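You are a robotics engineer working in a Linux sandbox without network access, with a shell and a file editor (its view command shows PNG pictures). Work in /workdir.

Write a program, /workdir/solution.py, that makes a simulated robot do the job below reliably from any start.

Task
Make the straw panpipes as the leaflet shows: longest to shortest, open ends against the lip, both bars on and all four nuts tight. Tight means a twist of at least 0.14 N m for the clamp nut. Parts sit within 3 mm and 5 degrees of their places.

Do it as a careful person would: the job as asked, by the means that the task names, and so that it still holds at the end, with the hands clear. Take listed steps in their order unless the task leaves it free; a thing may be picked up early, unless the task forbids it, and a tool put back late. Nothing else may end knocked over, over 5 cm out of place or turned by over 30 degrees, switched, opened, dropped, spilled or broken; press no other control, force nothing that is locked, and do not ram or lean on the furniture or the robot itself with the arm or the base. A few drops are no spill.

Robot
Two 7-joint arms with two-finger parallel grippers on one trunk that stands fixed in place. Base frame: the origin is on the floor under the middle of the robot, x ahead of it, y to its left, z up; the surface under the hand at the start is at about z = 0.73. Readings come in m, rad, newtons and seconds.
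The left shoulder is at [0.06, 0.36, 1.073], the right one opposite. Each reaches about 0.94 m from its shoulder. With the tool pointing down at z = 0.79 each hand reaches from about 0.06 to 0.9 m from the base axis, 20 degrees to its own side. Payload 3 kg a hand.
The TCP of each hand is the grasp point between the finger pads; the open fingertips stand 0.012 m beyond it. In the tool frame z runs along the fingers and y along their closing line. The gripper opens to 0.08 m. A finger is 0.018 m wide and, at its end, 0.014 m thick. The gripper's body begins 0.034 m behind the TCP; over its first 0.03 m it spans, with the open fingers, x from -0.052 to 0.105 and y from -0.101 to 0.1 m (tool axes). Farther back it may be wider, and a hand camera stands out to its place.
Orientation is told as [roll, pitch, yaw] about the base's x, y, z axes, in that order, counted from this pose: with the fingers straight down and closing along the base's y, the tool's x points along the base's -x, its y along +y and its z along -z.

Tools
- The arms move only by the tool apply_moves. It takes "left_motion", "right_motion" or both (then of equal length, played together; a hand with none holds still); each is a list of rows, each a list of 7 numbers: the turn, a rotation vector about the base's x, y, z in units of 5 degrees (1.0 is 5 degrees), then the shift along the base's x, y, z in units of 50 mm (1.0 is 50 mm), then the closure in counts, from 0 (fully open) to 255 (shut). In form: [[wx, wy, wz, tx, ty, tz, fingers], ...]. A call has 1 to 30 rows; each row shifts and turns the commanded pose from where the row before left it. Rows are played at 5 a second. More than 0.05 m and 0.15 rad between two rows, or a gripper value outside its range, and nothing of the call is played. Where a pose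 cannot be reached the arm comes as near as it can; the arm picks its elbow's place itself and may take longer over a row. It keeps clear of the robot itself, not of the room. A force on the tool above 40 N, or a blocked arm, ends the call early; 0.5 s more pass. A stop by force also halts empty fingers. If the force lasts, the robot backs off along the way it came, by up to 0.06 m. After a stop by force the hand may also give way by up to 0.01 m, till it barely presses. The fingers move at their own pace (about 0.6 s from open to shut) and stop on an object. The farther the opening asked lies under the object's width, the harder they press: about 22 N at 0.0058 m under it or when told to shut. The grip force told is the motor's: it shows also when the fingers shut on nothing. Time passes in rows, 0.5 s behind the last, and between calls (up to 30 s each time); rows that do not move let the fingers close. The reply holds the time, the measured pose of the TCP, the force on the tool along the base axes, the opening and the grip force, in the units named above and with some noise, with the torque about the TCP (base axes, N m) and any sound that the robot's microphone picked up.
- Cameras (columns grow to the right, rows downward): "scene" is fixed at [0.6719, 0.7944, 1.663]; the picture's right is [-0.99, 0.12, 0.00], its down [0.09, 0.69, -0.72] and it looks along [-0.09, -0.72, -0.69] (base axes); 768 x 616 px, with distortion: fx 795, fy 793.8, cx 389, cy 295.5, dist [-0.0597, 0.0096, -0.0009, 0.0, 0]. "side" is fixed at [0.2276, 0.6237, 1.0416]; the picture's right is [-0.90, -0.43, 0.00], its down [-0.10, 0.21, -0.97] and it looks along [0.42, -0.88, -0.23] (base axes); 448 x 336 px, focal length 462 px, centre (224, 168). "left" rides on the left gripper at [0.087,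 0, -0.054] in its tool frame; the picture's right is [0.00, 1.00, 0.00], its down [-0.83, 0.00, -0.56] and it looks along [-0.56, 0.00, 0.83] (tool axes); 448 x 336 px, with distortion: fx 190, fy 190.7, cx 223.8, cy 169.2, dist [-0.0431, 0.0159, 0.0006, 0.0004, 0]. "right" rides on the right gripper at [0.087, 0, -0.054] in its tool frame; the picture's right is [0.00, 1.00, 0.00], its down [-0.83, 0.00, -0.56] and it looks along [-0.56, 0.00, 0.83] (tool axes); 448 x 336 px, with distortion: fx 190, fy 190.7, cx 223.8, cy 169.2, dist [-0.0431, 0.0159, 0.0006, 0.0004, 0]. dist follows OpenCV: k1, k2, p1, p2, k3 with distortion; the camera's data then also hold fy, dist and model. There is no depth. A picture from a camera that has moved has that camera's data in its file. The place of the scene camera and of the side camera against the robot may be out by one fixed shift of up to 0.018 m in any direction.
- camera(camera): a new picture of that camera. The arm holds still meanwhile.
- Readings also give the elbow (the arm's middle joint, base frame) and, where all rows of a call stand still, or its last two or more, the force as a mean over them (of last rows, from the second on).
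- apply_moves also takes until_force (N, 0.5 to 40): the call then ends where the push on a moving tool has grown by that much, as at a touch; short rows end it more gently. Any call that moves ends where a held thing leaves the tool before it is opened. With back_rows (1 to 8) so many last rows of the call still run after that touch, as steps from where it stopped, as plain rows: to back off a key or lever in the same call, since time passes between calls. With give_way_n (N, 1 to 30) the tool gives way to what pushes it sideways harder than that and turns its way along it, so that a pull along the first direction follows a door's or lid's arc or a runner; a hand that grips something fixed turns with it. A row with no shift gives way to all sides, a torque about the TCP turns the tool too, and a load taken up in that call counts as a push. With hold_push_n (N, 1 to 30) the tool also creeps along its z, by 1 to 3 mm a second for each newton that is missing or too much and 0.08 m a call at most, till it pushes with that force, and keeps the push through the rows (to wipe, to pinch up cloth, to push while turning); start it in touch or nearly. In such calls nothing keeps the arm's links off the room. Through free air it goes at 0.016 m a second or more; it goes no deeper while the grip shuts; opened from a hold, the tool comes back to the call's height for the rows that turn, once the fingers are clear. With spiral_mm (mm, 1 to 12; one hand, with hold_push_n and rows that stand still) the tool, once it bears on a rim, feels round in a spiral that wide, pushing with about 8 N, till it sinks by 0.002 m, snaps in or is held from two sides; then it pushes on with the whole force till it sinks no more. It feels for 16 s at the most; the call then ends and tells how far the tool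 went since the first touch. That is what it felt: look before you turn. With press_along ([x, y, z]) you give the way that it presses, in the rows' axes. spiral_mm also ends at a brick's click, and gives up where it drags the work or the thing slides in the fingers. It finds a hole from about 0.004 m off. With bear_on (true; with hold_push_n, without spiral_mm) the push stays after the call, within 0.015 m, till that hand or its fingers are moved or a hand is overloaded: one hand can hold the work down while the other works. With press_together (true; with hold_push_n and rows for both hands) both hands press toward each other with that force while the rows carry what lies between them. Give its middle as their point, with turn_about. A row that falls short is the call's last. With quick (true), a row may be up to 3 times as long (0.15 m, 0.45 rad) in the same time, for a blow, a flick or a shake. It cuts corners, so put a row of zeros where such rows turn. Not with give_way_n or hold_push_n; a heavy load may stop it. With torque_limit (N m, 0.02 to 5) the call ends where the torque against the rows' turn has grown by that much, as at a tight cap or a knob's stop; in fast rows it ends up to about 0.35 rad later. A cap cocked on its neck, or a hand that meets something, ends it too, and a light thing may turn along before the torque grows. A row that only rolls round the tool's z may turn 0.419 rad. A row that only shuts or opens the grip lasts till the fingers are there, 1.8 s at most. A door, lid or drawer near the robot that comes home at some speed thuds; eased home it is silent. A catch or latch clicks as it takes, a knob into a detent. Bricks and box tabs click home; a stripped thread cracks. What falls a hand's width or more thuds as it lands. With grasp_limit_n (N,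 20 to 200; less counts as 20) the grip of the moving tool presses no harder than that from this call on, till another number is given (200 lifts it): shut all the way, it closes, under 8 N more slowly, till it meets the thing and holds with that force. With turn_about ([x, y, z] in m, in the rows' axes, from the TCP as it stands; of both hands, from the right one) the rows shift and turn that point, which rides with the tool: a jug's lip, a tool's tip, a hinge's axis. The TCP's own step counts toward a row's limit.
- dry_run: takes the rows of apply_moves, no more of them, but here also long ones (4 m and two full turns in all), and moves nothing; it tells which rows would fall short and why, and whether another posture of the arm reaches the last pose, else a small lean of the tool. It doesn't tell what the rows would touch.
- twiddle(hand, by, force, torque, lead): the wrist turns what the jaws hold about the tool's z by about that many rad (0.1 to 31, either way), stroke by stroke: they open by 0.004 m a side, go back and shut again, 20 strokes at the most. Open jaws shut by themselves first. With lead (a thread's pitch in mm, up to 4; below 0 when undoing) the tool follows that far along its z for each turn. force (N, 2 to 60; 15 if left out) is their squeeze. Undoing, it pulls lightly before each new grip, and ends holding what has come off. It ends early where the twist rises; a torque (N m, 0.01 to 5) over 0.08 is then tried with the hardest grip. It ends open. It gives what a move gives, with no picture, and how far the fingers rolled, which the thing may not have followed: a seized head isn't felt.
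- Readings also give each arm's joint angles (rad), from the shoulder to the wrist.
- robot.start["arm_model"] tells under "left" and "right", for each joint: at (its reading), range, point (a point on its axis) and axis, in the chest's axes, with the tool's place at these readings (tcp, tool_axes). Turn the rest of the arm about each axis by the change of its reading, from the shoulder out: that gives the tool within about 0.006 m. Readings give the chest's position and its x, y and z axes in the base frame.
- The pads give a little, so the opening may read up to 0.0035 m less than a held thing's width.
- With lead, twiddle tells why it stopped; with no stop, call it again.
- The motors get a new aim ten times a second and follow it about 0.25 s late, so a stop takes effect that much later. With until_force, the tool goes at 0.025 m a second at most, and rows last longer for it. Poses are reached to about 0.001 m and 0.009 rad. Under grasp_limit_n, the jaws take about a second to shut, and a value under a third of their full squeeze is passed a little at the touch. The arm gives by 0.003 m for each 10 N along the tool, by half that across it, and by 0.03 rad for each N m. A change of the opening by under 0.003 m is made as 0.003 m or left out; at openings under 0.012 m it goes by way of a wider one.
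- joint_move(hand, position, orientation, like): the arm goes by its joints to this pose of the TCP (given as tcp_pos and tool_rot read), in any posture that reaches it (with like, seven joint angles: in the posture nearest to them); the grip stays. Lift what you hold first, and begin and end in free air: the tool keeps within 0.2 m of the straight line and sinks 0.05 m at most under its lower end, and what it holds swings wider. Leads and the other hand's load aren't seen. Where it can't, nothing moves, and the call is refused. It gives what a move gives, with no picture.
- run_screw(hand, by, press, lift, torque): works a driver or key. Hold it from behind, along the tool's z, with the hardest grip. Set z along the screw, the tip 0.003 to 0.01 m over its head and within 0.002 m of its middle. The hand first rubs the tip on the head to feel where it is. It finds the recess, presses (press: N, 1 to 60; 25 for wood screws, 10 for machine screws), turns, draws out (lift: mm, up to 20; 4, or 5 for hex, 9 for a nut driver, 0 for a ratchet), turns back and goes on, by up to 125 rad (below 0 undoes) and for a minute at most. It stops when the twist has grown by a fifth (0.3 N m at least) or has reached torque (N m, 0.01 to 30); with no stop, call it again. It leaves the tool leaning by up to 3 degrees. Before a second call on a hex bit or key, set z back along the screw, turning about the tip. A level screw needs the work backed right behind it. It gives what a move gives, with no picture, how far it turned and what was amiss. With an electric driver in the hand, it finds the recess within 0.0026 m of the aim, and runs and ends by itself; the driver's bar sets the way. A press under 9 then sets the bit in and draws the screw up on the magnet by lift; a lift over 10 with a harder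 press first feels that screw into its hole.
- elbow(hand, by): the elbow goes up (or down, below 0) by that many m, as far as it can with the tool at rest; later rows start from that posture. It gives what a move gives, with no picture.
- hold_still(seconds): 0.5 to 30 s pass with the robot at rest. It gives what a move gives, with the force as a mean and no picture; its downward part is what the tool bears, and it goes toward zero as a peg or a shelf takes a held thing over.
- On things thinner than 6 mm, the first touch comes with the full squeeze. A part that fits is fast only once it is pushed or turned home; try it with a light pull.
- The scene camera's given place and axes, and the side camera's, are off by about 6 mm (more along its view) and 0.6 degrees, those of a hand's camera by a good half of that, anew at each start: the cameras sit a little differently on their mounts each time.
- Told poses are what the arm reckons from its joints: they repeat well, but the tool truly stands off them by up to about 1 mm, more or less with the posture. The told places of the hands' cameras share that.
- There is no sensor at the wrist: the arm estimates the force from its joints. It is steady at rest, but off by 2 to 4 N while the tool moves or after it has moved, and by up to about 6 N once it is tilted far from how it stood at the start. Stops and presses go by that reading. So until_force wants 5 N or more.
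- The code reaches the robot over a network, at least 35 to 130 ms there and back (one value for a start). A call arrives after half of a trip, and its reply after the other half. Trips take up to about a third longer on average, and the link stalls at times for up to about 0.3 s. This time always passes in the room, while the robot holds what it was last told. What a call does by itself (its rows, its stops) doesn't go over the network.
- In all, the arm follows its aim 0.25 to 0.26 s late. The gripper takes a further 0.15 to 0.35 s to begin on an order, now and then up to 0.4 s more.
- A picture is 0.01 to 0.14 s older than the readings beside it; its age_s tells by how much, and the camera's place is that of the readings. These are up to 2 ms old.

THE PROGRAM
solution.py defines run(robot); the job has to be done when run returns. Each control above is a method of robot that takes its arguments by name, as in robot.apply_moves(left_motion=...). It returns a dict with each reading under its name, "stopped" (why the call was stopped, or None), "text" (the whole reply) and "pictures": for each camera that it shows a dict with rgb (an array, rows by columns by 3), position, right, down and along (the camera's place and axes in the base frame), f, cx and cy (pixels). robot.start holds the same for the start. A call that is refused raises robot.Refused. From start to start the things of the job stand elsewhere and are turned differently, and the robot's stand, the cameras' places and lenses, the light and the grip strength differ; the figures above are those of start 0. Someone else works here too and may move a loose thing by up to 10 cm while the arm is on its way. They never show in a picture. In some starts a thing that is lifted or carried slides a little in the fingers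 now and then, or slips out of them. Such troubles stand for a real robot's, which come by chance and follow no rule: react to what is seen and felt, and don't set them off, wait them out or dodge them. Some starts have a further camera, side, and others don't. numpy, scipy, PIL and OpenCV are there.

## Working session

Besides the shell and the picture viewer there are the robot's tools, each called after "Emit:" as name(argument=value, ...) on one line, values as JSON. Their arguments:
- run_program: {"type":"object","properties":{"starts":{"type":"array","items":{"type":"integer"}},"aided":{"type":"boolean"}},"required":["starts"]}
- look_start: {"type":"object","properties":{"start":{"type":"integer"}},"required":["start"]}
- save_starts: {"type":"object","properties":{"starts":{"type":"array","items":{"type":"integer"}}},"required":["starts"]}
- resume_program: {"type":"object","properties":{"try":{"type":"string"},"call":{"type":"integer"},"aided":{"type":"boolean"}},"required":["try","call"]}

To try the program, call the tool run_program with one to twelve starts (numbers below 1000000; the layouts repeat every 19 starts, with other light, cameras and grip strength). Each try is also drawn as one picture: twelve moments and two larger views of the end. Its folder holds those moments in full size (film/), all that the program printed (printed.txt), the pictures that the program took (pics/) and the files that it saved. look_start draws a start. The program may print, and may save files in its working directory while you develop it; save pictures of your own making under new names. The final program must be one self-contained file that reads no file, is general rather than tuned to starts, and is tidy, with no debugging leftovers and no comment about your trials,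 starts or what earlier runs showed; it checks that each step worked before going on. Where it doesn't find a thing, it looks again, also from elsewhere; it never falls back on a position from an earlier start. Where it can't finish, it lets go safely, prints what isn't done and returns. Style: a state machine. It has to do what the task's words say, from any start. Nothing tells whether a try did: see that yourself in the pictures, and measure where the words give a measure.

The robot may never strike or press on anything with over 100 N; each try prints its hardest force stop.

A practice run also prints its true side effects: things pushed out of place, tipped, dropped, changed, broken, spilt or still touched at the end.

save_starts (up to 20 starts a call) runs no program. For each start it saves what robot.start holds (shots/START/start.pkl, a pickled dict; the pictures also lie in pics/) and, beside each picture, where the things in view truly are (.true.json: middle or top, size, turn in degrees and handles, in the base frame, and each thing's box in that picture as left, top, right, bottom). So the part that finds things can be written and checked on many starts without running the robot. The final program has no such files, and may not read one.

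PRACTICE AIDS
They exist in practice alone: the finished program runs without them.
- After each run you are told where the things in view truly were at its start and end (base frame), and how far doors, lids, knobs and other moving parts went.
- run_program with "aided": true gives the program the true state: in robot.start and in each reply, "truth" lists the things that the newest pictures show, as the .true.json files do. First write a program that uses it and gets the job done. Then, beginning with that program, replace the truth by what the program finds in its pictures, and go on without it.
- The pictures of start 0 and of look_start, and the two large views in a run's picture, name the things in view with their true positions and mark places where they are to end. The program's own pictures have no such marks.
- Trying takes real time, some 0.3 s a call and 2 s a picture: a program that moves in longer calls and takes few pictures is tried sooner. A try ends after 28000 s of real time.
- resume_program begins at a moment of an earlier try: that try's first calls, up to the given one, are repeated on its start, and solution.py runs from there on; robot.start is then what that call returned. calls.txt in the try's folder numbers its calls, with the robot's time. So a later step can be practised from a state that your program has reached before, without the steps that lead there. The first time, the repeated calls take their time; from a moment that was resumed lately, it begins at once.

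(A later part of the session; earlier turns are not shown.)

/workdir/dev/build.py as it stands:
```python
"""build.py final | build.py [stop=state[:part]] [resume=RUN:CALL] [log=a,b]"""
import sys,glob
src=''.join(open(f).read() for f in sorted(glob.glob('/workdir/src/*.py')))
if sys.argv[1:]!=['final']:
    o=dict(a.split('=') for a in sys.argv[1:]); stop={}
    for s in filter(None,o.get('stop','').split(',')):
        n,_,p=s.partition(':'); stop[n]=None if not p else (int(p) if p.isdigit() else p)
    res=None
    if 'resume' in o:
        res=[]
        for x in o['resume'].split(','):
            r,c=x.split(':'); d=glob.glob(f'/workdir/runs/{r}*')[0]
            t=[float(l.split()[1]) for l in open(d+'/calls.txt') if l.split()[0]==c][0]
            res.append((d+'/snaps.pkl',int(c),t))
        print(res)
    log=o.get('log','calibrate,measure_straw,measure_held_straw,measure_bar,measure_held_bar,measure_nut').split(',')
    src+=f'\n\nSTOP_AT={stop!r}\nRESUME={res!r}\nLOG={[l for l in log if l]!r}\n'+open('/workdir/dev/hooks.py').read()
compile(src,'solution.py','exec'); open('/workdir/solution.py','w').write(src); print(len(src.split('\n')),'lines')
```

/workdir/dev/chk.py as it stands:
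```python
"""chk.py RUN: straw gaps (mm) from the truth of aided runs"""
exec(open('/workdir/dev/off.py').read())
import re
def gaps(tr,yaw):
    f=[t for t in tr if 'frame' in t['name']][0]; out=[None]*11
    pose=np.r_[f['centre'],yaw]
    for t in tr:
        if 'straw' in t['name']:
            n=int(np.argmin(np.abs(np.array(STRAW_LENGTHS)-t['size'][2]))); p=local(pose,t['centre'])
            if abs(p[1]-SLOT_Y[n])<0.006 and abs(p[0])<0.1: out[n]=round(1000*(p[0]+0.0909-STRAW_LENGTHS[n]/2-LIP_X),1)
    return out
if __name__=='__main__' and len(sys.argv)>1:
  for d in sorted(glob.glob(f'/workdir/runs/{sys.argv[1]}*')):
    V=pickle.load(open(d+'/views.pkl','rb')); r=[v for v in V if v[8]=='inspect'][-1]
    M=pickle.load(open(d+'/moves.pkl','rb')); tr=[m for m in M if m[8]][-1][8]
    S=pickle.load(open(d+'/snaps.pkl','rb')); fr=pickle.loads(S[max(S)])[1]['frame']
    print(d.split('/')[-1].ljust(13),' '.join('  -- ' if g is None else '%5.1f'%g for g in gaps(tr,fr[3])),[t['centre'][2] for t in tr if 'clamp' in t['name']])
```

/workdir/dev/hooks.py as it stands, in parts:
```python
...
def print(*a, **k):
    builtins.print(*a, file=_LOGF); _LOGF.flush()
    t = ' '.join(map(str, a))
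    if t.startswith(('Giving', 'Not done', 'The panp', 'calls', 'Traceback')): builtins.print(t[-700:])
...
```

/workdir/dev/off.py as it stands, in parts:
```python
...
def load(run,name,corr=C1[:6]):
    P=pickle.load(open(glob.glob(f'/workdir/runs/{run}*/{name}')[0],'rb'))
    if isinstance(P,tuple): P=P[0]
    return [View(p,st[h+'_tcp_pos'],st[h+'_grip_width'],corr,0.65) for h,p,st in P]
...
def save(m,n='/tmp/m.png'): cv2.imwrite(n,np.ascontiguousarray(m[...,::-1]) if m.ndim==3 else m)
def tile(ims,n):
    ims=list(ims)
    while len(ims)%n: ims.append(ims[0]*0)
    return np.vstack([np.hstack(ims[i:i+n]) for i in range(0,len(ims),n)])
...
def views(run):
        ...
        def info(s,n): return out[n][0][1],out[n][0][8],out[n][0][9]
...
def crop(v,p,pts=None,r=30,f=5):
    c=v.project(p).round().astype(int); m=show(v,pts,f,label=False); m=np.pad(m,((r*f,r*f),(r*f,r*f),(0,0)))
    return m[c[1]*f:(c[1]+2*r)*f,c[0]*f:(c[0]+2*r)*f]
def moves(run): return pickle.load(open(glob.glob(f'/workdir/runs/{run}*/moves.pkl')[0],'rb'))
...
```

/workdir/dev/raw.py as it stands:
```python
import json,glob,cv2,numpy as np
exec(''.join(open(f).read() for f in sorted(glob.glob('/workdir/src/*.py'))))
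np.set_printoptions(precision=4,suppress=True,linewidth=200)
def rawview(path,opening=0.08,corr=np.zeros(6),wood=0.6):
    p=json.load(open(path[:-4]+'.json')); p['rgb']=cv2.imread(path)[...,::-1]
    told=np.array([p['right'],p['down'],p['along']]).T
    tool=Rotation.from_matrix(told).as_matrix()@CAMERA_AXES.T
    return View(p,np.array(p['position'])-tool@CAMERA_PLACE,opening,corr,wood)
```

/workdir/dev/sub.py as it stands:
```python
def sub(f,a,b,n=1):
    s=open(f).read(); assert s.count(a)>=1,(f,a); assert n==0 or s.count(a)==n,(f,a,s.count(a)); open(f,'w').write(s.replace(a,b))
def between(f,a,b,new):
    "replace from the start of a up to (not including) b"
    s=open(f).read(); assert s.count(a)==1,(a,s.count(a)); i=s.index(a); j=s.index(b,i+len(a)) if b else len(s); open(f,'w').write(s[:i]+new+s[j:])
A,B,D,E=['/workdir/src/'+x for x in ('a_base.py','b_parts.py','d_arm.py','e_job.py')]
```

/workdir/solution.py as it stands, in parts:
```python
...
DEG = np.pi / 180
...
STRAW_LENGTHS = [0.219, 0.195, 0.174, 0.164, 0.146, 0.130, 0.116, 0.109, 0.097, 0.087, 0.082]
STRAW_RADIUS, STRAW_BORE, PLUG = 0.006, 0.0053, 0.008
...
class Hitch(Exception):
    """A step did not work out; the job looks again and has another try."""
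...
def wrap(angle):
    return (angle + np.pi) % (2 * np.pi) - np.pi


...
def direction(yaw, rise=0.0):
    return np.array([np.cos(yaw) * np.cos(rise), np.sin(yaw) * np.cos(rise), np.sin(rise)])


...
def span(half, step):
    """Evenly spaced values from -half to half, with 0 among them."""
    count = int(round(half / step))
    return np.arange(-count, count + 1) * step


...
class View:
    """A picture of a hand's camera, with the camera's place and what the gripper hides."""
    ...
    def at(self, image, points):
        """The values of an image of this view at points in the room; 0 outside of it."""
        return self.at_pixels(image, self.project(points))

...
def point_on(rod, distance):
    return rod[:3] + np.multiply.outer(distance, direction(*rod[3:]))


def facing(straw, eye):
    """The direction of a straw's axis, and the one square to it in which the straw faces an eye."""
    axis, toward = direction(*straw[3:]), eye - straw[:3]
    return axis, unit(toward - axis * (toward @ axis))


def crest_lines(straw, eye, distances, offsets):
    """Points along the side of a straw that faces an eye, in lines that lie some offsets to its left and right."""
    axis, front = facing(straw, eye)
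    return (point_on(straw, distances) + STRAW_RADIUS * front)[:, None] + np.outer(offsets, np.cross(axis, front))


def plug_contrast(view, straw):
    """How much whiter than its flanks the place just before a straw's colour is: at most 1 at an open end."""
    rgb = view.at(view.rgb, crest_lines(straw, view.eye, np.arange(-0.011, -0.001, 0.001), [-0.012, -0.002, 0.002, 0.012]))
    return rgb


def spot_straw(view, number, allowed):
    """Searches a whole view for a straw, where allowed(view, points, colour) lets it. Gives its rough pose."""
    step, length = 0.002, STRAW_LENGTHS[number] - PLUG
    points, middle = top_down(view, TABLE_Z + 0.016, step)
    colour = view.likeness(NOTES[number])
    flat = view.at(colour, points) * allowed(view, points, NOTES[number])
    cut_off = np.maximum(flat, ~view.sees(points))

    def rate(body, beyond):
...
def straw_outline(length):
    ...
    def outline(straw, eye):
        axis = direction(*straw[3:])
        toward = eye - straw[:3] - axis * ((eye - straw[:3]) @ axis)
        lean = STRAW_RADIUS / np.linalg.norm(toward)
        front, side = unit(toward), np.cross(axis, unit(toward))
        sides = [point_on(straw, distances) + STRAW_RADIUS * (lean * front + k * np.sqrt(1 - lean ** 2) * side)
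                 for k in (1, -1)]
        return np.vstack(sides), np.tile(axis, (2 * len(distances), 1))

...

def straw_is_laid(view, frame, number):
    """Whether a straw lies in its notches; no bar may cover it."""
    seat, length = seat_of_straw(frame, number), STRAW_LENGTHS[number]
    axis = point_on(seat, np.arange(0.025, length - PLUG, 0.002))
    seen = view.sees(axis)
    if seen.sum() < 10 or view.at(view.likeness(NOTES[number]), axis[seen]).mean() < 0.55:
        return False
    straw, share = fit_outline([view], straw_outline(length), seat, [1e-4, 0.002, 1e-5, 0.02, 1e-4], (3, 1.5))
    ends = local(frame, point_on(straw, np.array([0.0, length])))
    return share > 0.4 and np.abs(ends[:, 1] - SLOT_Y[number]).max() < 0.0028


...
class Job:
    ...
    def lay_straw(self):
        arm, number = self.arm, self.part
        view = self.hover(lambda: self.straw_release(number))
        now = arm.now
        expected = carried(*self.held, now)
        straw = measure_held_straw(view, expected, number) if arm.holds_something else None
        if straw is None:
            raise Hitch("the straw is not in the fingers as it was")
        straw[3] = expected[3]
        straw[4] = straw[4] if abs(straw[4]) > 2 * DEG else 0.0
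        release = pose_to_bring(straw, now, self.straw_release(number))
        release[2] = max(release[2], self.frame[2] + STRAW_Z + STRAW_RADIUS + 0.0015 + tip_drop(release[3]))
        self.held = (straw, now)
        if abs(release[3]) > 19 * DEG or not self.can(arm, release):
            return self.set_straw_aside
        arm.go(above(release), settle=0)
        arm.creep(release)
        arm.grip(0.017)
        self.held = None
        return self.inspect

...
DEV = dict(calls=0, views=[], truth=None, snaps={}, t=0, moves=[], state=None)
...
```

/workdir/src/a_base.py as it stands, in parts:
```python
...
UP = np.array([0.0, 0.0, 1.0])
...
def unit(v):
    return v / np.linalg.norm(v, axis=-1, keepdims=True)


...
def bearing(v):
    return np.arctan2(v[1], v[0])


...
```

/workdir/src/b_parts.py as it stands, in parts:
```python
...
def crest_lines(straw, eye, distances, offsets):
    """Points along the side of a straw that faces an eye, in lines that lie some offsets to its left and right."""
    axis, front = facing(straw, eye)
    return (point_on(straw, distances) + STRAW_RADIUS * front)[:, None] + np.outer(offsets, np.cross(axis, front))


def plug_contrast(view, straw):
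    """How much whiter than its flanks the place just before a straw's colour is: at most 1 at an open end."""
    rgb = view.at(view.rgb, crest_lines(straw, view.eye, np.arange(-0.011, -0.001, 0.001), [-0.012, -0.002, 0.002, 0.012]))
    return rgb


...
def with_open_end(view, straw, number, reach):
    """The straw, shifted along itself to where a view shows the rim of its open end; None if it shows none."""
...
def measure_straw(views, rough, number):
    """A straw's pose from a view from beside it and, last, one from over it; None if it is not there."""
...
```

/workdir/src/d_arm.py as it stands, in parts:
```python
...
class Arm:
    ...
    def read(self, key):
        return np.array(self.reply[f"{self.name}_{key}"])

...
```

```bash
cd /workdir && grep -v "^\[.*inspect\|^cast" runs/046_start44/log.txt | cut -c1-170 | head -60; grep cast runs/046_start*/log.txt | sort -u
```

```text
[0 t=0] find_frame None None 
     19 calibrate ([-1.6, -1.8, 4.9, -0.1, -1.9, 0.9] [632.6, -220.2, 735.9, -0.3] 151.6)
[21 t=26] draw_frame_in None right 
[28 t=37] fetch_straw 0 right [592.7, -220.1, 735.9, 6.6]
     34 measure_straw [756.6, -477.1, 750.3, -3143.3, 1.8]
[39 t=57] lay_straw 0 right 
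     41 measure_held_straw [630.7, -101.3, 811.7, 13.7, 4.8]
[47 t=71] fetch_straw 1 right [592.7, -220.2, 735.9, 5.3]
     66 calibrate ([0.4, -3.4, 5.4, -0.5, 12.8, -1.0] [592.3, -219.9, 736.0, 6.9] 188.1)
     70 measure_straw [732.4, 120.8, 751.0, -3139.5, -0.2]
[75 t=119] lay_straw 1 left 
     77 measure_held_straw [628.1, -124.5, 811.5, 2.3, -3.0]
[84 t=138] fetch_straw 2 right [592.6, -220.0, 736.0, 6.8]
fetch_straw: the yellow straw is nowhere within reach
[102 t=172] recover 2 right 
[104 t=174] fetch_straw 3 right [592.6, -220.0, 736.0, 5.8]
     113 measure_straw [697.2, 204.7, 751.3, -3140.2, -3.3]
[118 t=202] lay_straw 3 left 
     120 measure_held_straw [627.6, -172.3, 810.6, 8.7, -6.9]
[128 t=226] fetch_straw 4 right [592.4, -220.0, 736.0, 6.2]
     132 measure_straw [683.4, 36.7, 749.5, 3139.1, 1.2]
[137 t=244] lay_straw 4 right 
     139 measure_held_straw [631.9, -196.4, 811.6, 6.9, 2.3]
[145 t=258] fetch_straw 5 right [592.7, -220.2, 736.0, 6.3]
fetch_straw: the purple straw is nowhere within reach
[165 t=302] recover 5 right 
[167 t=304] fetch_straw 6 right [592.7, -220.0, 736.0, 6.4]
     175 measure_straw [653.3, -5.3, 750.0, 3140.0, 4.2]
[180 t=328] lay_straw 6 right 
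     182 measure_held_straw [628.2, -243.4, 810.1, 8.4, -10.4]
[188 t=342] fetch_straw 7 right [592.8, -220.3, 736.0, 6.3]
     193 measure_straw [646.9, 164.2, 748.9, 3137.6, 8.4]
[198 t=361] lay_straw 7 right 
     200 measure_held_straw [629.9, -267.7, 808.6, 5.4, -14.4]
[206 t=375] fetch_straw 8 right [592.6, -219.9, 736.0, 5.6]
fetch_straw: the orange straw is nowhere within reach
[224 t=407] recover 8 right 
[226 t=409] fetch_straw 9 right [592.7, -220.2, 736.0, 6.1]
     233 measure_straw [546.0, -603.2, 750.1, -0.7, -4.3]
[238 t=425] lay_straw 9 right 
     240 measure_held_straw [630.3, -315.8, 811.7, 11.5, -14.8]
[246 t=436] fetch_straw 10 right [592.6, -220.2, 736.0, 6.4]
     251 measure_straw [619.3, -435.3, 749.8, 3139.1, 0.6]
[256 t=454] lay_straw 10 right 
     258 measure_held_straw [632.7, -339.8, 812.5, 9.3, 0.5]
[264 t=468] finish None right [592.6, -219.6, 736.0, 7.1]
     gaps []
Not done: the white bar, the black bar, the rear left nut, the front left nut, the rear right nut, the front right nut.
calls 265 t 470.6 cpu 37
runs/046_start103/log.txt:cast [0.8947 1.0184 1.1016] 0.5
runs/046_start13/log.txt:cast [1.0454 1.0017 0.9573] 0.5891418640581173
runs/046_start44/log.txt:cast [0.9841 1.0096 1.0034] 0.5117308613687056
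```

```bash
cd /workdir && cat > dev/plug4.py <<'E'
exec(open('/workdir/dev/off.py').read())
N=[];ims=[]
for run in ('046_start103','046_start44','046_start13'):
    V=views(run); K=V.keys
    for i,k in enumerate(K):
        a,st,n=V.info(k)
        if st=='lay_straw' and V.info(K[i-1])[1]=='fetch_straw':
            b,o,h=V[K[i-2]],V[K[i-1]],V[k]
            ax=-o.tool[:,0]; exp=np.r_[o.tcp-0.039*unit(ax*[1,1,0])-0.074*UP,bearing(ax),0]; s=measure_straw([b,o],exp,n)
            ax=-h.tool[:,0]; e=with_open_end(h,np.r_[h.tcp-0.039*ax-0.008*UP,bearing(ax),0],n,0.025)
            N.append((run,n,None if s is None else plug_contrast(o,s),None if e is None else plug_contrast(h,e)))
            for v,x in ((o,s),(h,e)):
                if x is not None: ims.append(crop(v,x[:3],crest_lines(x,v.eye,np.arange(-0.011,-0.001,0.003),[-0.012,-0.002,0.002,0.012]),r=40,f=2))
pickle.dump(N,open('/tmp/plugs_neg.pkl','wb')); save(tile(ims,10))
M=pickle.load(open('/tmp/plugs.pkl','rb'))
def sc(rgb,k,add):
    p=uniform_filter1d(np.maximum(rgb.min(-1)-k*np.ptp(rgb,axis=-1),0),3,axis=0)
    return (p[:,1:3].mean(1)/(p[:,[0,3]].max(1)+add)).max()
for k,add in ((0,10),(0.5,10),(1,10),(1,25)):
    for j in (2,3):
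        p=sorted((sc(m[j],k,add),m[0],m[1]) for m in M if m[j] is not None); n=sorted(sc(m[j],k,add) for m in N if m[j] is not None)
        print(k,add,j,len(p),'open',[('%.2f'%x[0],x[2]) for x in p[-4:]],'%.2f'%p[len(p)//2][0],'plug',np.round(n[:6],2),len(n))
E
python3 dev/plug4.py
```

```text
0 10 2 492 open [('0.88', 0), ('0.89', 6), ('0.89', 2), ('0.92', 2)] 0.80 plug [0.83 0.87 0.94 0.94 0.96 0.96] 21
0 10 3 492 open [('0.97', 8), ('1.00', 9), ('1.07', 6), ('1.10', 8)] 0.61 plug [0.65 0.75 0.77 1.67 1.73 1.84] 21
0.5 10 2 492 open [('0.88', 2), ('0.88', 6), ('0.88', 2), ('0.92', 2)] 0.79 plug [0.83 0.86 0.87 0.92 0.92 0.94] 21
0.5 10 3 492 open [('1.71', 9), ('1.81', 8), ('2.95', 9), ('3.07', 8)] 0.45 plug [0.4  0.49 0.62 2.3  2.36 2.52] 21
1 10 2 492 open [('0.88', 0), ('0.88', 2), ('0.88', 2), ('0.92', 2)] 0.78 plug [0.8  0.83 0.85 0.88 0.89 0.94] 21
1 10 3 492 open [('1.43', 9), ('1.81', 8), ('2.32', 8), ('2.75', 9)] 0.00 plug [0.   0.26 0.31 3.31 3.56 4.04] 21
1 25 2 492 open [('0.75', 0), ('0.76', 2), ('0.77', 2), ('0.80', 2)] 0.65 plug [0.69 0.71 0.72 0.74 0.76 0.78] 21
1 25 3 492 open [('0.67', 8), ('0.83', 8), ('0.93', 8), ('1.10', 9)] 0.00 plug [0.   0.16 0.19 2.35 2.4  2.45] 21
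```

View /tmp/m.png

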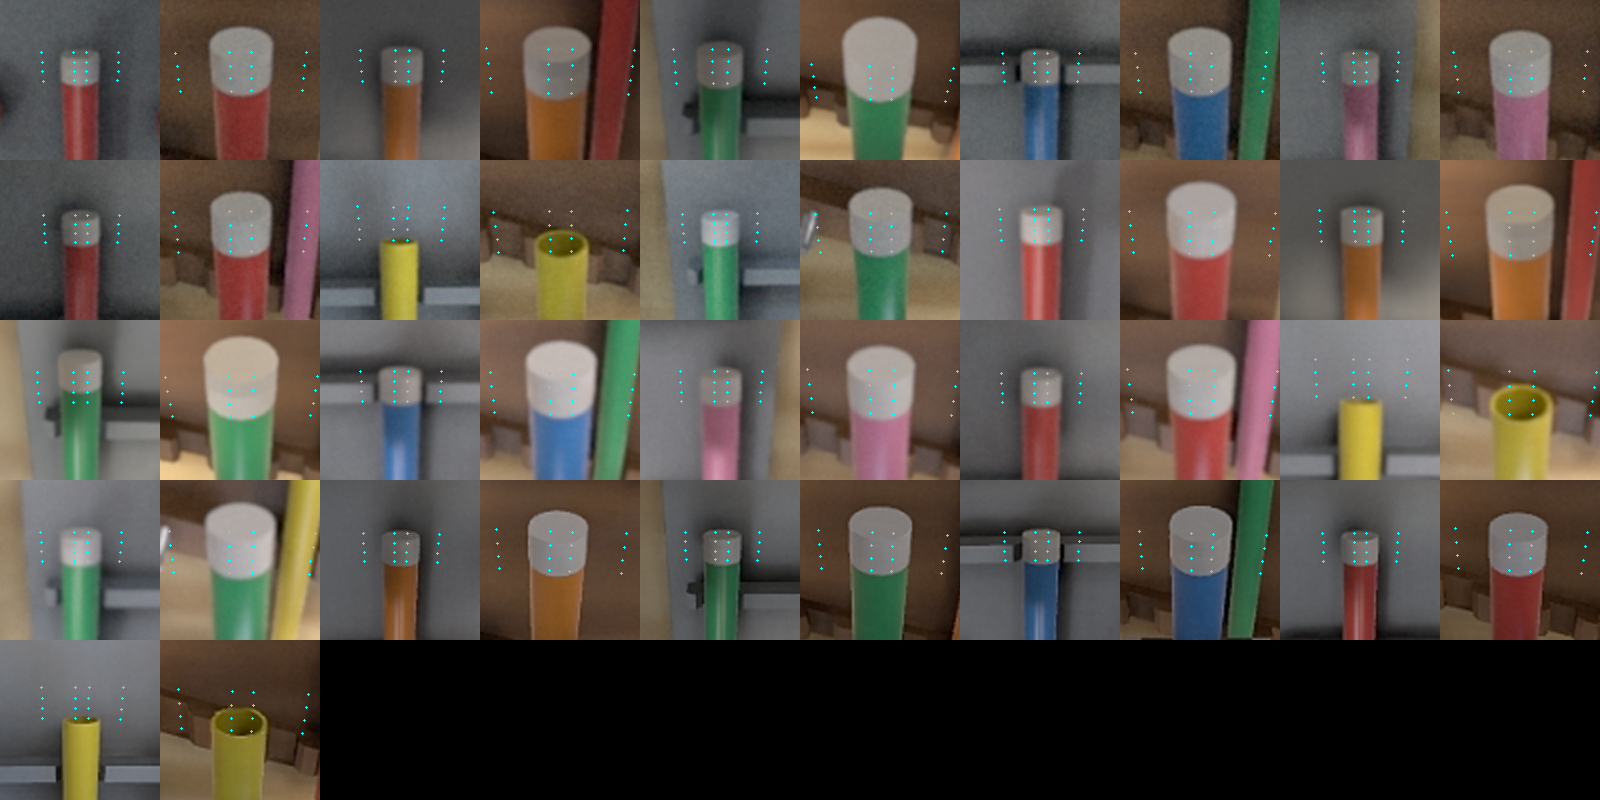

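```bash
cd /workdir && python3 - <<'E'
import pickle,numpy as np
M=pickle.load(open('/tmp/plugs.pkl','rb')); N=[m for m in pickle.load(open('/tmp/plugs_neg.pkl','rb')) if m[1]!=9]
d=np.arange(-0.011,-0.001,0.001)
for a,b in ((6,9),(5,9),(4,9),(7,10)):
    def sc(rgb):
        c=rgb[a:b,1:3].mean((0,1)); return np.ptp(c)/(c.max()+1)
    p=sorted((round(float(sc(m[3])),2),m[0],m[1]) for m in M); n=sorted(round(float(sc(m[3])),2) for m in N)
    print(d[a:b].round(4),p[:5],n[-6:])
E
```

```text
[-0.005 -0.004 -0.003] [(0.56, '034_start2', 6), (0.56, '040_start52', 6), (0.57, '034_start9', 6), (0.57, '040_start38', 6), (0.57, '040_start42', 6)] [0.04, 0.04, 0.08, 0.12, 0.14, 0.16]
[-0.006 -0.005 -0.004 -0.003] [(0.55, '040_start52', 6), (0.56, '034_start2', 6), (0.56, '040_start55', 6), (0.57, '034_start16', 6), (0.57, '034_start6', 6)] [0.04, 0.04, 0.09, 0.11, 0.14, 0.16]
[-0.007 -0.006 -0.005 -0.004 -0.003] [(0.53, '034_start2', 6), (0.53, '040_start52', 6), (0.53, '040_start55', 6), (0.54, '034_start11', 6), (0.54, '034_start17', 6)] [0.04, 0.04, 0.09, 0.11, 0.14, 0.16]
[-0.004 -0.003 -0.002] [(0.56, '040_start52', 6), (0.57, '034_start2', 6), (0.58, '040_start38', 6), (0.58, '040_start42', 6), (0.58, '040_start55', 6)] [0.05, 0.08, 0.09, 0.13, 0.13, 0.19]
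```

```bash
cd /workdir && python3 - <<'E'
exec(open('/workdir/dev/sub.py').read())
between(B,'def plug_contrast(','def spot_straw(','')
sub(B,'''        axis = direction(*straw[3:])
        toward = eye - straw[:3] - axis * ((eye - straw[:3]) @ axis)
        lean = STRAW_RADIUS / np.linalg.norm(toward)
        front, side = unit(toward), np.cross(axis, unit(toward))
''','''        axis, front = facing(straw, eye)
        lean, side = STRAW_RADIUS / ((eye - straw[:3]) @ front), np.cross(axis, front)
''')
sub(B,'''    axis, toward = direction(*straw[3:]), eye - straw[:3]
    front = unit(toward - axis * (toward @ axis))
    angles = span(60 * DEG, 15 * DEG)
''','''    axis, front = facing(straw, eye)
    toward, angles = eye - straw[:3], span(60 * DEG, 15 * DEG)
''')
sub(B,'''def straw_is_laid(''','''def shows_bore(view, straw):
    """Whether a view looks into the coloured bore of the held straw, and not at its grey plug."""
    mouth = view.at(view.rgb, crest_lines(straw, view.eye, [-0.005, -0.004, -0.003], [-0.002, 0.002])).mean((0, 1))
    return np.ptp(mouth) > 0.35 * mouth.max()


def straw_is_laid(''')
sub(E,'''            raise Hitch("the straw is not in the fingers as it was")
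''','''            raise Hitch("the straw is not in the fingers as it was")
        if not shows_bore(view, straw):
            raise Hitch("the straw is held the wrong way round")
''')
E
python3 - <<'E'
exec(open('/workdir/dev/raw.py').read())
d='/workdir/runs/045_start103/pics/'
def near(c,L): return lambda v,p,col: np.linalg.norm((p-c)[...,:2],axis=-1)<L/2+0.03
for cast in (1.0,np.array([0.8947,1.0184,1.1016])):
  for n,k,c in (('036',0,[0.653,-0.481,0.75]),('039',0,[0.653,-0.481,0.75]),('130',2,[0.637,-0.608,0.75])):
    v=rawview(d+n+'_right.png'); p=json.load(open(d+n+'_right.json')); p['rgb']=v.rgb
    v=View(p,v.tcp,0.08,np.zeros(6),0.5,cast)
    print(n,spot_straw(v,k,near(np.array(c),STRAW_LENGTHS[k])))
E
python3 dev/build.py stop=fetch_bar && cat >> solution.py <<'E'

_spot = spot_straw
def spot_straw(view, number, allowed):
    r = _spot(view, number, allowed)
    j = DEV['job']
    if r is None or number not in (0, 3, 7, 10) or j.tries['straw', number] > 1: return r
    return np.r_[point_on(r, STRAW_LENGTHS[number] - PLUG), wrap(r[3] + np.pi), 0]
E
```

```text
036 [ 0.5471 -0.4896  0.746   0.0555  0.    ]
039 [ 0.6981 -0.4834  0.746  -3.108   0.    ]
130 None
036 [ 0.5455 -0.4894  0.746   0.0543  0.    ]
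039 [ 0.5456 -0.489   0.746   0.0452  0.    ]
130 [ 0.5533 -0.6152  0.746   0.0495  0.    ]
1884 lines
```

Emit:
run_program(starts=[103,13], aided=true)

```text
start 103: the program ran to its end; ended at 1026 s after 603 calls; force stops 0; side effects: none; picture: runs/047_start103/film.png
truly, at the start (base frame, m): panpipe frame middle [0.722, -0.233, 0.752], turned -90.0 degrees; long straw pipe middle [0.653, -0.481, 0.75], turned -87.0 degrees; long straw pipe middle [0.643, 0.121, 0.75], turned -90.0 degrees; long straw pipe middle [0.637, -0.608, 0.75], turned -87.0 degrees; long straw pipe middle [0.628, 0.205, 0.75], turned -90.0 degrees; long straw pipe middle [0.619, 0.037, 0.75], turned -90.0 degrees; long straw pipe middle [0.611, -0.526, 0.749], turned -87.0 degrees; long straw pipe middle [0.604, -0.005, 0.75], turned -90.0 degrees; short straw pipe middle [0.6, 0.163, 0.75], turned -90.0 degrees; short straw pipe middle [0.596, -0.569, 0.75], turned -87.0 degrees; short straw pipe middle [0.589, 0.079, 0.75], turned -90.0 degrees; short straw pipe middle [0.582, -0.443, 0.75], turned -87.0 degrees; clamp bar middle [0.525, -0.217, 0.748], turned -87.0 degrees; clamp bar middle [0.569, -0.215, 0.748], turned -87.0 degrees; clamp nut middle [0.727, 0.004, 0.743], turned -87.0 degrees; clamp nut middle [0.737, -0.436, 0.743], turned -95.0 degrees
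truly, at the end (base frame, m): panpipe frame middle [0.678, -0.232, 0.752], turned -90.0 degrees; long straw pipe middle [0.711, -0.112, 0.748], turned -90.0 degrees; long straw pipe middle [0.699, -0.136, 0.748], turned -90.0 degrees; long straw pipe middle [0.69, -0.16, 0.748], turned -90.0 degrees; long straw pipe middle [0.684, -0.184, 0.748], turned -90.0 degrees; long straw pipe middle [0.675, -0.208, 0.748], turned -90.0 degrees; long straw pipe middle [0.667, -0.232, 0.748], turned -90.0 degrees; long straw pipe middle [0.66, -0.256, 0.748], turned -90.0 degrees; short straw pipe middle [0.657, -0.28, 0.748], turned -90.0 degrees; short straw pipe middle [0.651, -0.304, 0.748], turned -90.0 degrees; short straw pipe middle [0.646, -0.328, 0.748], turned -90.0 degrees; short straw pipe middle [0.329, -0.183, 0.736], turned -145.0 degrees; clamp bar middle [0.519, -0.216, 0.748], turned -89.0 degrees; clamp bar middle [0.563, -0.216, 0.748], turned -89.0 degrees; clamp nut middle [0.728, 0.005, 0.743], turned -87.0 degrees; clamp nut middle [0.737, -0.436, 0.743], turned -95.0 degrees
Giving up: too many tries (straw, 10).
Not done: 1 straws, the white bar, the black bar, the rear left nut, the front left nut, the rear right nut, the front right nut.
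calls 603 t 1026.2 cpu 83

start 13: the program ran to its end; ended at 424 s after 256 calls; force stops 0; side effects: none; picture: runs/047_start13/film.png
truly, at the start (base frame, m): panpipe frame middle [0.723, -0.32, 0.752], turned -90.0 degrees; long straw pipe middle [0.656, -0.577, 0.75], turned -90.0 degrees; long straw pipe middle [0.644, 0.021, 0.75], turned -90.0 degrees; long straw pipe middle [0.633, -0.703, 0.75], turned -90.0 degrees; long straw pipe middle [0.628, 0.105, 0.75], turned -90.0 degrees; long straw pipe middle [0.619, -0.063, 0.75], turned -90.0 degrees; long straw pipe middle [0.612, -0.619, 0.749], turned -90.0 degrees; long straw pipe middle [0.604, -0.105, 0.75], turned -90.0 degrees; short straw pipe middle [0.601, 0.063, 0.75], turned -90.0 degrees; short straw pipe middle [0.595, -0.661, 0.75], turned -90.0 degrees; short straw pipe middle [0.59, -0.021, 0.75], turned -90.0 degrees; short straw pipe middle [0.587, -0.535, 0.75], turned -90.0 degrees; clamp bar middle [0.542, -0.319, 0.748], turned -90.0 degrees; clamp bar middle [0.586, -0.318, 0.748], turned -90.0 degrees; clamp nut middle [0.827, -0.077, 0.738], turned -14.0 degrees; clamp nut middle [0.802, -0.549, 0.743], turned 135.0 degrees
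truly, at the end (base frame, m): panpipe frame middle [0.683, -0.32, 0.752], turned -90.0 degrees; long straw pipe middle [0.716, -0.199, 0.748], turned -90.0 degrees; long straw pipe middle [0.704, -0.224, 0.748], turned -90.0 degrees; long straw pipe middle [0.694, -0.248, 0.748], turned -90.0 degrees; long straw pipe middle [0.354, -0.306, 0.736], turned -145.0 degrees; long straw pipe middle [0.619, -0.063, 0.75], turned -90.0 degrees; long straw pipe middle [0.612, -0.619, 0.749], turned -90.0 degrees; long straw pipe middle [0.604, -0.105, 0.75], turned -90.0 degrees; short straw pipe middle [0.601, 0.063, 0.75], turned -90.0 degrees; short straw pipe middle [0.595, -0.661, 0.75], turned -90.0 degrees; short straw pipe middle [0.59, -0.021, 0.75], turned -90.0 degrees; short straw pipe middle [0.587, -0.535, 0.75], turned -90.0 degrees; clamp bar middle [0.525, -0.319, 0.748], turned -90.0 degrees; clamp bar middle [0.569, -0.319, 0.748], turned -90.0 degrees; clamp nut middle [0.827, -0.077, 0.738], turned -14.0 degrees; clamp nut middle [0.802, -0.549, 0.743], turned 135.0 degrees
Giving up: too many tries (straw, 3).
Not done: 8 straws, the white bar, the black bar, the rear left nut, the front left nut, the rear right nut, the front right nut.
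calls 256 t 423.9 cpu 36
```

```bash
cd /workdir && for s in 103 13; do echo == $s; grep -v "^\[.*inspect\|measure_\|calibrate" runs/047_start$s/log.txt | cut -c1-150; done; python3 dev/chk.py 047
```

```text
== 103
[0 t=0] find_frame None None 
[21 t=26] draw_frame_in None right 
[28 t=38] fetch_straw 0 right [589.9, -232.2, 736.0, 2.0]
[39 t=58] lay_straw 0 right 
lay_straw: the straw is held the wrong way round
[41 t=63] recover 0 right 
[47 t=76] fetch_straw 0 right [589.9, -232.2, 736.0, 2.9]
[79 t=127] lay_straw 0 left 
[88 t=144] seat_straw 0 right 
     gaps [3.8]
[94 t=154] fetch_straw 1 right [590.0, -232.3, 736.0, 4.3]
[103 t=169] lay_straw 1 right 
[111 t=179] seat_straw 1 right 
     gaps [-0.4, 6.2]
[117 t=190] fetch_straw 2 right [590.1, -232.6, 736.0, 5.0]
[131 t=211] lay_straw 2 right 
[139 t=223] seat_straw 2 right 
     gaps [-0.2, -0.1, 8.7]
[145 t=233] fetch_straw 3 right [589.8, -231.9, 736.0, 4.5]
[159 t=263] lay_straw 3 left 
lay_straw: the straw is held the wrong way round
[161 t=269] recover 3 left 
[170 t=295] fetch_straw 3 right [589.9, -232.0, 736.0, 4.2]
[188 t=326] lay_straw 3 left 
lay_straw: the straw is not in the fingers as it was
[190 t=330] recover 3 left 
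[198 t=352] fetch_straw 3 right [589.6, -232.0, 736.0, 3.2]
[216 t=383] lay_straw 3 right 
[224 t=394] seat_straw 3 right 
     gaps [-0.5, -0.3, 0.1, 5.1]
[230 t=404] fetch_straw 4 right [589.3, -232.3, 736.0, 5.5]
[239 t=418] lay_straw 4 right 
[247 t=428] seat_straw 4 right 
     gaps [-0.8, -0.6, -0.0, -0.4, 5.0]
[253 t=439] fetch_straw 5 right [589.0, -232.3, 736.0, 9.3]
[262 t=452] lay_straw 5 right 
[270 t=462] seat_straw 5 right 
     gaps [-0.6, -0.5, -0.0, -0.3, -0.3, 6.7]
[276 t=473] fetch_straw 6 right [588.6, -232.3, 736.0, 7.1]
[286 t=489] lay_straw 6 right 
[294 t=499] seat_straw 6 right 
     gaps [-0.6, -0.4, 0.1, -0.4, -0.3, -0.5, 5.6]
[300 t=511] fetch_straw 7 right [588.2, -232.4, 736.0, 8.3]
[310 t=531] lay_straw 7 right 
lay_straw: the straw is held the wrong way round
[312 t=536] recover 7 right 
[318 t=548] fetch_straw 7 right [588.2, -232.3, 736.0, 8.6]
[337 t=582] set_straw_aside 7 left 
[340 t=590] fetch_straw 7 left [588.2, -232.3, 736.0, 8.6]
fetch_straw: the right hand does not get to [ 0.275 -0.243  0.914]
[354 t=618] recover 7 right 
[356 t=621] fetch_straw 7 right [588.0, -232.1, 736.0, 7.4]
fetch_straw: the right hand does not get to [ 0.275 -0.243  0.914]
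[367 t=637] recover 7 right 
[369 t=640] fetch_straw 7 right [588.1, -232.2, 736.0, 7.5]
fetch_straw: the right hand does not get to [ 0.282 -0.254  0.914]
[380 t=657] recover 7 right 
[382 t=660] fetch_straw 7 right [588.0, -232.6, 736.0, 9.2]
fetch_straw: the right hand does not get to [ 0.282 -0.254  0.914]
[393 t=677] recover 7 right 
[395 t=680] fetch_straw 7 right [588.1, -232.3, 736.0, 7.7]
[413 t=710] lay_straw 7 right 
[427 t=730] seat_straw 7 right 
     gaps [-0.5, -0.3, 0.1, -0.2, -0.3, -0.4, -0.4, 7.9]
[433 t=741] fetch_straw 8 right [587.7, -232.1, 736.0, 9.2]
[443 t=758] lay_straw 8 right 
[451 t=768] seat_straw 8 right 
     gaps [-0.3, -0.5, 0.2, -0.2, -0.3, -0.6, -0.4, -0.4, 7.0]
[457 t=779] fetch_straw 9 right [587.6, -232.2, 736.0, 7.5]
[467 t=795] lay_straw 9 right 
[475 t=806] seat_straw 9 right 
     gaps [-0.4, -0.4, 0.1, -0.4, -0.4, -0.4, -0.4, -0.5, -0.4, 5.4]
[481 t=817] fetch_straw 10 right [587.4, -232.0, 736.0, 5.4]
[491 t=837] lay_straw 10 right 
lay_straw: the straw is held the wrong way round
[493 t=842] recover 10 right 
[499 t=855] fetch_straw 10 right [587.4, -232.3, 736.0, 6.4]
[518 t=886] set_straw_aside 10 left 
[521 t=893] fetch_straw 10 left [587.4, -232.3, 736.0, 6.4]
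fetch_straw: the right hand does not get to [ 0.274 -0.242  0.914]
[534 t=917] recover 10 right 
[536 t=920] fetch_straw 10 right [587.3, -232.2, 736.0, 5.7]
fetch_straw: the right hand does not get to [ 0.274 -0.242  0.914]
[547 t=936] recover 10 right 
[549 t=939] fetch_straw 10 right [587.5, -232.0, 736.0, 6.2]
fetch_straw: the right hand does not get to [ 0.28  -0.249  0.914]
[560 t=956] recover 10 right 
[562 t=959] fetch_straw 10 right [587.3, -232.4, 736.0, 7.6]
fetch_straw: the right hand does not get to [ 0.28  -0.25   0.914]
[573 t=976] recover 10 right 
[575 t=979] fetch_straw 10 right [587.3, -232.2, 736.0, 6.8]
fetch_straw: the right hand does not get to [ 0.28  -0.249  0.914]
[586 t=996] recover 10 right 
[588 t=999] fetch_straw 10 right [587.5, -232.0, 736.0, 5.7]
fetch_straw: the right hand does not get to [ 0.28  -0.249  0.914]
[599 t=1016] recover 10 right 
[601 t=1019] fetch_straw 10 right [587.4, -232.0, 736.0, 5.6]
Giving up: too many tries (straw, 10).
[601 t=1019] recover 10 right 
Not done: 1 straws, the white bar, the black bar, the rear left nut, the front left nut, the rear right nut, the front right nut.
calls 603 t 1026.2 cpu 83
== 13
[0 t=0] find_frame None None 
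[21 t=29] draw_frame_in None right 
[28 t=41] fetch_straw 0 right [593.4, -320.3, 736.5, -2.8]
fetch_straw: the red straw is nowhere within reach
[44 t=70] recover 0 right 
[46 t=72] fetch_straw 0 right [593.1, -320.5, 736.5, -3.1]
[57 t=89] lay_straw 0 right 
[65 t=100] seat_straw 0 right 
     gaps [3.4]
[71 t=111] fetch_straw 1 right [592.7, -320.5, 736.5, -0.7]
[84 t=132] lay_straw 1 right 
[92 t=142] seat_straw 1 right 
     gaps [-0.4, 6.0]
[98 t=153] fetch_straw 2 right [593.0, -320.5, 736.5, -0.2]
[107 t=168] lay_straw 2 right 
[115 t=180] seat_straw 2 right 
     gaps [-0.3, -0.4, 5.8]
[121 t=191] fetch_straw 3 right [592.4, -320.5, 736.5, 0.4]
[130 t=209] lay_straw 3 right 
lay_straw: the straw is not in the fingers as it was
[132 t=215] recover 3 right 
[138 t=228] fetch_straw 3 right [592.6, -320.5, 736.5, -0.9]
[171 t=281] set_straw_aside 3 left 
[174 t=289] fetch_straw 3 left [592.3, -319.4, 736.0, 6.2]
fetch_straw: the right hand does not get to [ 0.278 -0.332  0.914]
[187 t=313] recover 3 right 
[189 t=316] fetch_straw 3 right [592.2, -320.5, 736.0, -0.6]
fetch_straw: the right hand does not get to [ 0.277 -0.332  0.914]
[200 t=333] recover 3 right 
[202 t=335] fetch_straw 3 right [592.2, -320.3, 736.0, 2.4]
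fetch_straw: the right hand does not get to [ 0.286 -0.344  0.914]
[213 t=353] recover 3 right 
[215 t=355] fetch_straw 3 right [592.1, -320.5, 736.0, 1.3]
fetch_straw: the right hand does not get to [ 0.286 -0.344  0.914]
[226 t=376] recover 3 right 
[228 t=378] fetch_straw 3 right [592.3, -320.5, 736.0, 1.0]
fetch_straw: the right hand does not get to [ 0.294 -0.356  0.914]
[239 t=395] recover 3 right 
[241 t=398] fetch_straw 3 right [592.2, -320.2, 736.0, 0.5]
fetch_straw: the right hand does not get to [ 0.294 -0.356  0.914]
[252 t=415] recover 3 right 
[254 t=418] fetch_straw 3 right [592.1, -320.6, 736.0, 1.5]
Giving up: too many tries (straw, 3).
[254 t=418] recover 3 right 
Not done: 8 straws, the white bar, the black bar, the rear left nut, the front left nut, the rear right nut, the front right nut.
calls 256 t 423.9 cpu 36
047_start103   -0.2  -0.4   1.0  -0.1  -0.3  -0.4  -0.5  -0.2  -0.3  -0.4   --  [0.748, 0.748, 0.743, 0.743]
047_start13    -0.7  -0.8  -0.3   --    --    --    --    --    --    --    --  [0.748, 0.748, 0.738, 0.743]
```

```bash
cd /workdir && python3 - <<'E'
exec(open('/workdir/dev/off.py').read())
for run,a,b in (('047_start13',172,188),('047_start103',340,354),('047_start103',395,414)):
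    for c,st,n,p,o,r,stp,rows,tr in moves(run):
        if a<=c<=b: print(c,st,n[0],p.round(3),'err',((r['tcp_pos']-p[:3])*1000).round(1),(wrap(np.array(r['tool_rot'])-[0,p[3],p[4]])*1000).round(),np.round(r['joint angles'],2),stp)
    print()
s=pickle.load(open('/workdir/shots/0/start.pkl','rb'))
print(s['arm_model']['right'])
E
grep -n "not in the fingers\|measure_held" runs/047_start13/log.txt runs/047_start103/log.txt
```

```text
172 set_straw_aside l [ 0.331 -0.273  0.82   0.    -0.96 ] err [-0.5  0.  -0.3] [ 3. -2.  0.] [ 0.96  0.77  0.24  1.63 -0.25  0.78  0.35] None
173 set_straw_aside l [ 0.331 -0.273  0.745  0.    -0.96 ] err [ 0.  -0.1 -1.2] [ 3. -2. -1.] [ 0.98  0.92  0.21  1.57 -0.28  0.68  0.36] None
174 set_straw_aside l [ 0.331 -0.273  0.745  0.    -0.961] err [ 0.  -0.  -0.4] [ 3. -2.  8.] [ 0.98  0.92  0.21  1.57 -0.27  0.68  0.37] None
175 fetch_straw l [ 0.331 -0.273  0.82   0.    -0.961] err [-0.2 -0.1  0.1] [ 3. -2.  8.] [ 0.96  0.77  0.24  1.63 -0.25  0.78  0.36] None
176 fetch_straw l [ 0.42  0.52  0.98  0.   -0.  ] err [ 0.2 -1.  -0.5] [2. 4. 5.] [-0.05 -0.35 -0.38  2.68 -0.18  0.8  -0.27] None
177 fetch_straw r [ 0.638 -0.618  0.966  0.349 -0.207] err [ 0.1  0.9 -0.1] [-3. -0. -1.] [-0.29  0.58 -0.13  1.48 -0.    1.44 -0.21] None
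179 fetch_straw r [ 0.639 -0.015  0.966  0.349  0.266] err [ 0.4 -0.6 -0.5] [-7.  2. -1.] [ 0.37  0.74  0.21  1.22 -0.05  1.54  0.3 ] None
181 fetch_straw r [ 0.668 -0.321  0.966  0.349  0.032] err [ 0.2 -0.3  0.7] [-2. -3. -1.] [ 0.02  0.5   0.05  1.6  -0.01  1.4   0.04] None
183 fetch_straw r [ 0.448 -0.498  0.966  0.349 -0.168] err [ 0.2  0.5 -0.4] [-5. -0.  4.] [-0.19 -0.06 -0.13  2.39 -0.07  1.16 -0.11] None
185 fetch_straw r [ 0.278 -0.332  0.914  0.    -0.956] err [ 23.9 -23.3   7.8] [  2.  51. 106.] [-1.01 -1.72  1.32  3.04  1.33  1.8  -0.05] None
186 fetch_straw r [ 0.278 -0.332  0.914  0.    -0.956] err [ 23.5 -21.7   7.8] [ -7.  51. 106.] [-1.   -1.72  1.32  3.03  1.33  1.8  -0.04] None
187 fetch_straw r [ 0.278 -0.332  0.914  0.    -0.956] err [ 23.5 -21.7   7.8] [-7. 50. 97.] [-1.   -1.72  1.32  3.03  1.33  1.8  -0.04] None
188 inspect r [ 0.702 -0.319  0.881  0.175  0.006] err [-0.  -0.1 -0. ] [-2.  3. -2.] [-2.14 -1.35  1.71  1.58  1.25  1.58 -0.55] None

340 set_straw_aside l [ 0.328 -0.182  0.745  0.    -0.965] err [-0.1  0.1 -0.1] [-2.  5.  1.] [ 1.69  0.85 -0.57  1.9   0.77  0.63 -0.34] None
341 fetch_straw l [ 0.328 -0.182  0.82   0.    -0.965] err [ 0.7 -0.  -0.2] [-2.  5.  1.] [ 1.77  0.7  -0.68  1.96  0.66  0.72 -0.28] None
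342 fetch_straw l [0.42 0.52 0.98 0.   0.  ] err [-0.1  0.4 -0.1] [-2.  7. -2.] [ 1.95  0.45 -2.35  2.66  0.42  0.86 -0.74] None
343 fetch_straw l [ 0.42   0.52   0.98   0.    -0.001] err [-0.   0.   0.3] [-2.  1.  1.] [ 0.04 -0.37 -0.48  2.68 -0.23  0.81 -0.25] None
344 fetch_straw r [ 0.634 -0.531  0.966  0.349 -0.143] err [ 0.1  0.1 -0.4] [ 2.  5. -0.] [ 0.18  0.53 -0.54  1.65  0.2   1.39 -0.28] None
346 fetch_straw r [0.601 0.06  0.96  0.175 0.318] err [-1.   0.1  0.9] [ 0. -1.  0.] [ 0.79  0.64 -0.19  1.42  0.17  1.27  0.25] None
348 fetch_straw r [ 0.666 -0.235  0.966  0.349  0.101] err [ 0.4  0.4 -0.3] [-2.  4. -2.] [ 0.47  0.56 -0.35  1.54  0.2   1.43 -0.02] None
350 fetch_straw r [ 0.444 -0.411  0.966  0.349 -0.064] err [ 0.6 -0.8  0.8] [2. 4. 3.] [ 0.38 -0.14 -0.5   2.46 -0.09  1.16  0.01] None
352 fetch_straw r [ 0.275 -0.243  0.914  0.    -0.967] err [ 9.  -5.6  2.9] [-1. 14. 35.] [-0.55 -1.73  1.36  3.04  1.38  1.76  0.49] None
353 fetch_straw r [ 0.275 -0.243  0.914  0.    -0.967] err [ 7.6 -3.6  2.8] [-4. 15. 28.] [-0.54 -1.73  1.36  3.04  1.38  1.76  0.51] None
354 fetch_straw r [ 0.275 -0.243  0.914  0.    -0.967] err [ 6.7 -2.4  1.8] [-10.  12.  19.] [-0.53 -1.73  1.36  3.03  1.38  1.76  0.52] None

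396 fetch_straw r [ 0.634 -0.531  0.966  0.349 -0.143] err [-0.3  0.   0.2] [7. 2. 3.] [-2.45 -1.22  1.64  1.58  0.98  1.78 -0.74] None
398 fetch_straw r [0.601 0.06  0.96  0.175 0.318] err [0.7 0.5 0.1] [ 2. -4. -2.] [-1.69 -1.25  1.69  1.34  1.2   1.71 -0.18] None
400 fetch_straw r [ 0.666 -0.235  0.966  0.349  0.101] err [ 0.4 -0.7  0.4] [7. 2. 2.] [-2.06 -1.23  1.64  1.47  1.07  1.85 -0.48] None
402 fetch_straw r [ 0.444 -0.411  0.966  0.349 -0.064] err [0.3 0.5 0.6] [ 2. -0. -2.] [-1.7  -1.25  1.37  2.37  0.94  1.7  -0.88] None
404 fetch_straw r [ 0.291 -0.266  0.914  0.    -0.967] err [2.  1.2 1.2] [-2.  2.  2.] [-0.61 -1.72  1.37  3.03  1.38  1.74  0.47] None
406 fetch_straw r [ 0.349 -0.219  0.82   0.    -0.968] err [-1.1 -0.4 -1.1] [-2.  5.  3.] [-0.8  -1.44  1.73  2.83  1.68  1.4   0.48] None
407 fetch_straw r [ 0.349 -0.219  0.82   0.    -0.968] err [-0.5 -0.7  0. ] [ 2. -3.  3.] [-0.8  -1.44  1.73  2.83  1.68  1.39  0.48] None
409 fetch_straw r [ 0.351 -0.216  0.82  -0.007 -0.967] err [-0.2  0.4 -0.2] [0. 4. 2.] [-0.8  -1.44  1.73  2.81  1.67  1.39  0.49] None
410 fetch_straw r [ 0.351 -0.216  0.758 -0.007 -0.967] err [-0.6  0.5  0.4] [ 0.  3. -2.] [-0.89 -1.39  1.94  2.75  1.84  1.26  0.46] None
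411 fetch_straw r [ 0.351 -0.216  0.743 -0.007 -0.967] err [ 0.3  0.1 -0.2] [ 0.  3. -2.] [-0.92 -1.4   1.98  2.73  1.88  1.24  0.45] None
412 fetch_straw r [ 0.352 -0.216  0.743 -0.007 -0.968] err [ 0.1  0.  -0.1] [ 0.  3. -1.] [-0.92 -1.4   1.98  2.73  1.88  1.24  0.45] None
413 fetch_straw r [ 0.352 -0.216  0.82  -0.007 -0.968] err [-0.  -0.5  0.3] [ 0.  3. -1.] [-0.82 -1.37  1.72  2.81  1.65  1.33  0.49] None
414 lay_straw r [ 0.702 -0.279  0.82   0.     0.008] err [ 0.2 -0.7 -0.1] [ 3.  4. -1.] [-1.99 -1.46  1.74  1.72  1.49  1.39 -0.56] None

{'at': [0.03805, -0.20508, 0.08046, 2.4843, 0.02164, 0.86219, 0.10297], 'range': [[-2.86234, 2.86234], [-1.72788, 1.72788], [-2.86234, 2.86234], [0.10472, 3.03687], [-2.86234, 2.86234], [-0.57596, 3.12414], [-3.64774, 2.07694]], 'point': [[0.06, -0.36, 0.0], [0.06, -0.36, 0.0], [-0.0043, -0.3624, 0.3094], [0.0759, -0.3528, 0.3261], [0.4191, -0.3156, 0.1387], [0.4191, -0.3156, 0.1387], [0.5066, -0.3065, 0.0317]], 'axis': [[0.0, 0.0, 1.0], [-0.038, 0.9993, 0.0], [-0.2034, -0.0077, 0.9791], [-0.1166, 0.9931, -0.0164], [0.755, 0.0779, -0.6511], [-0.1026, 0.9947, 0.0], [-0.0004, 0.0, -1.0]], 'slides': [False, False, False, False, False, False, False], 'tcp': [0.5065, -0.3065, -0.0683], 'tool_axes': [[-1.0, 0.0002, 0.0004], [0.0002, 1.0, 0.0], [-0.0004, 0.0, -1.0]]}
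runs/047_start13/log.txt:13:     59 measure_held_straw [625.2, -200.8, 811.7, -2.2, 9.9]
runs/047_start13/log.txt:21:     86 measure_held_straw [622.8, -225.4, 812.0, 0.5, -4.5]
runs/047_start13/log.txt:29:     109 measure_held_straw [625.9, -247.9, 812.2, 1.9, -4.4]
runs/047_start13/log.txt:37:     132 measure_held_straw None
runs/047_start13/log.txt:38:lay_straw: the straw is not in the fingers as it was
runs/047_start103/log.txt:9:     41 measure_held_straw [622.1, -110.7, 812.0, 7.2, 5.7]
runs/047_start103/log.txt:17:     81 measure_held_straw [622.4, -111.4, 812.3, 1.6, 3.4]
runs/047_start103/log.txt:25:     105 measure_held_straw [620.5, -136.4, 813.1, 5.8, -0.9]
runs/047_start103/log.txt:33:     133 measure_held_straw [619.6, -161.0, 812.0, 9.8, 2.7]
runs/047_start103/log.txt:41:     161 measure_held_straw [619.0, -184.1, 811.9, 1.3, 11.9]
runs/047_start103/log.txt:48:     190 measure_held_straw None
runs/047_start103/log.txt:49:lay_straw: the straw is not in the fingers as it was
runs/047_start103/log.txt:55:     218 measure_held_straw [620.7, -184.5, 811.9, 8.5, 1.8]
runs/047_start103/log.txt:63:     241 measure_held_straw [620.8, -208.5, 812.3, -2.6, 6.6]
runs/047_start103/log.txt:71:     264 measure_held_straw [620.9, -232.1, 812.4, 14.3, -1.3]
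runs/047_start103/log.txt:79:     288 measure_held_straw [621.1, -256.9, 812.1, 8.0, 3.5]
runs/047_start103/log.txt:87:     312 measure_held_straw [615.2, -281.6, 809.0, 13.0, -12.7]
runs/047_start103/log.txt:113:     419 measure_held_straw [619.3, -280.5, 812.8, 8.0, 4.4]
runs/047_start103/log.txt:121:     445 measure_held_straw [620.5, -303.4, 812.1, 14.4, -12.2]
runs/047_start103/log.txt:129:     469 measure_held_straw [619.8, -328.2, 811.5, 4.7, -5.9]
runs/047_start103/log.txt:137:     493 measure_held_straw [620.7, -352.7, 811.7, 9.1, -10.5]
```

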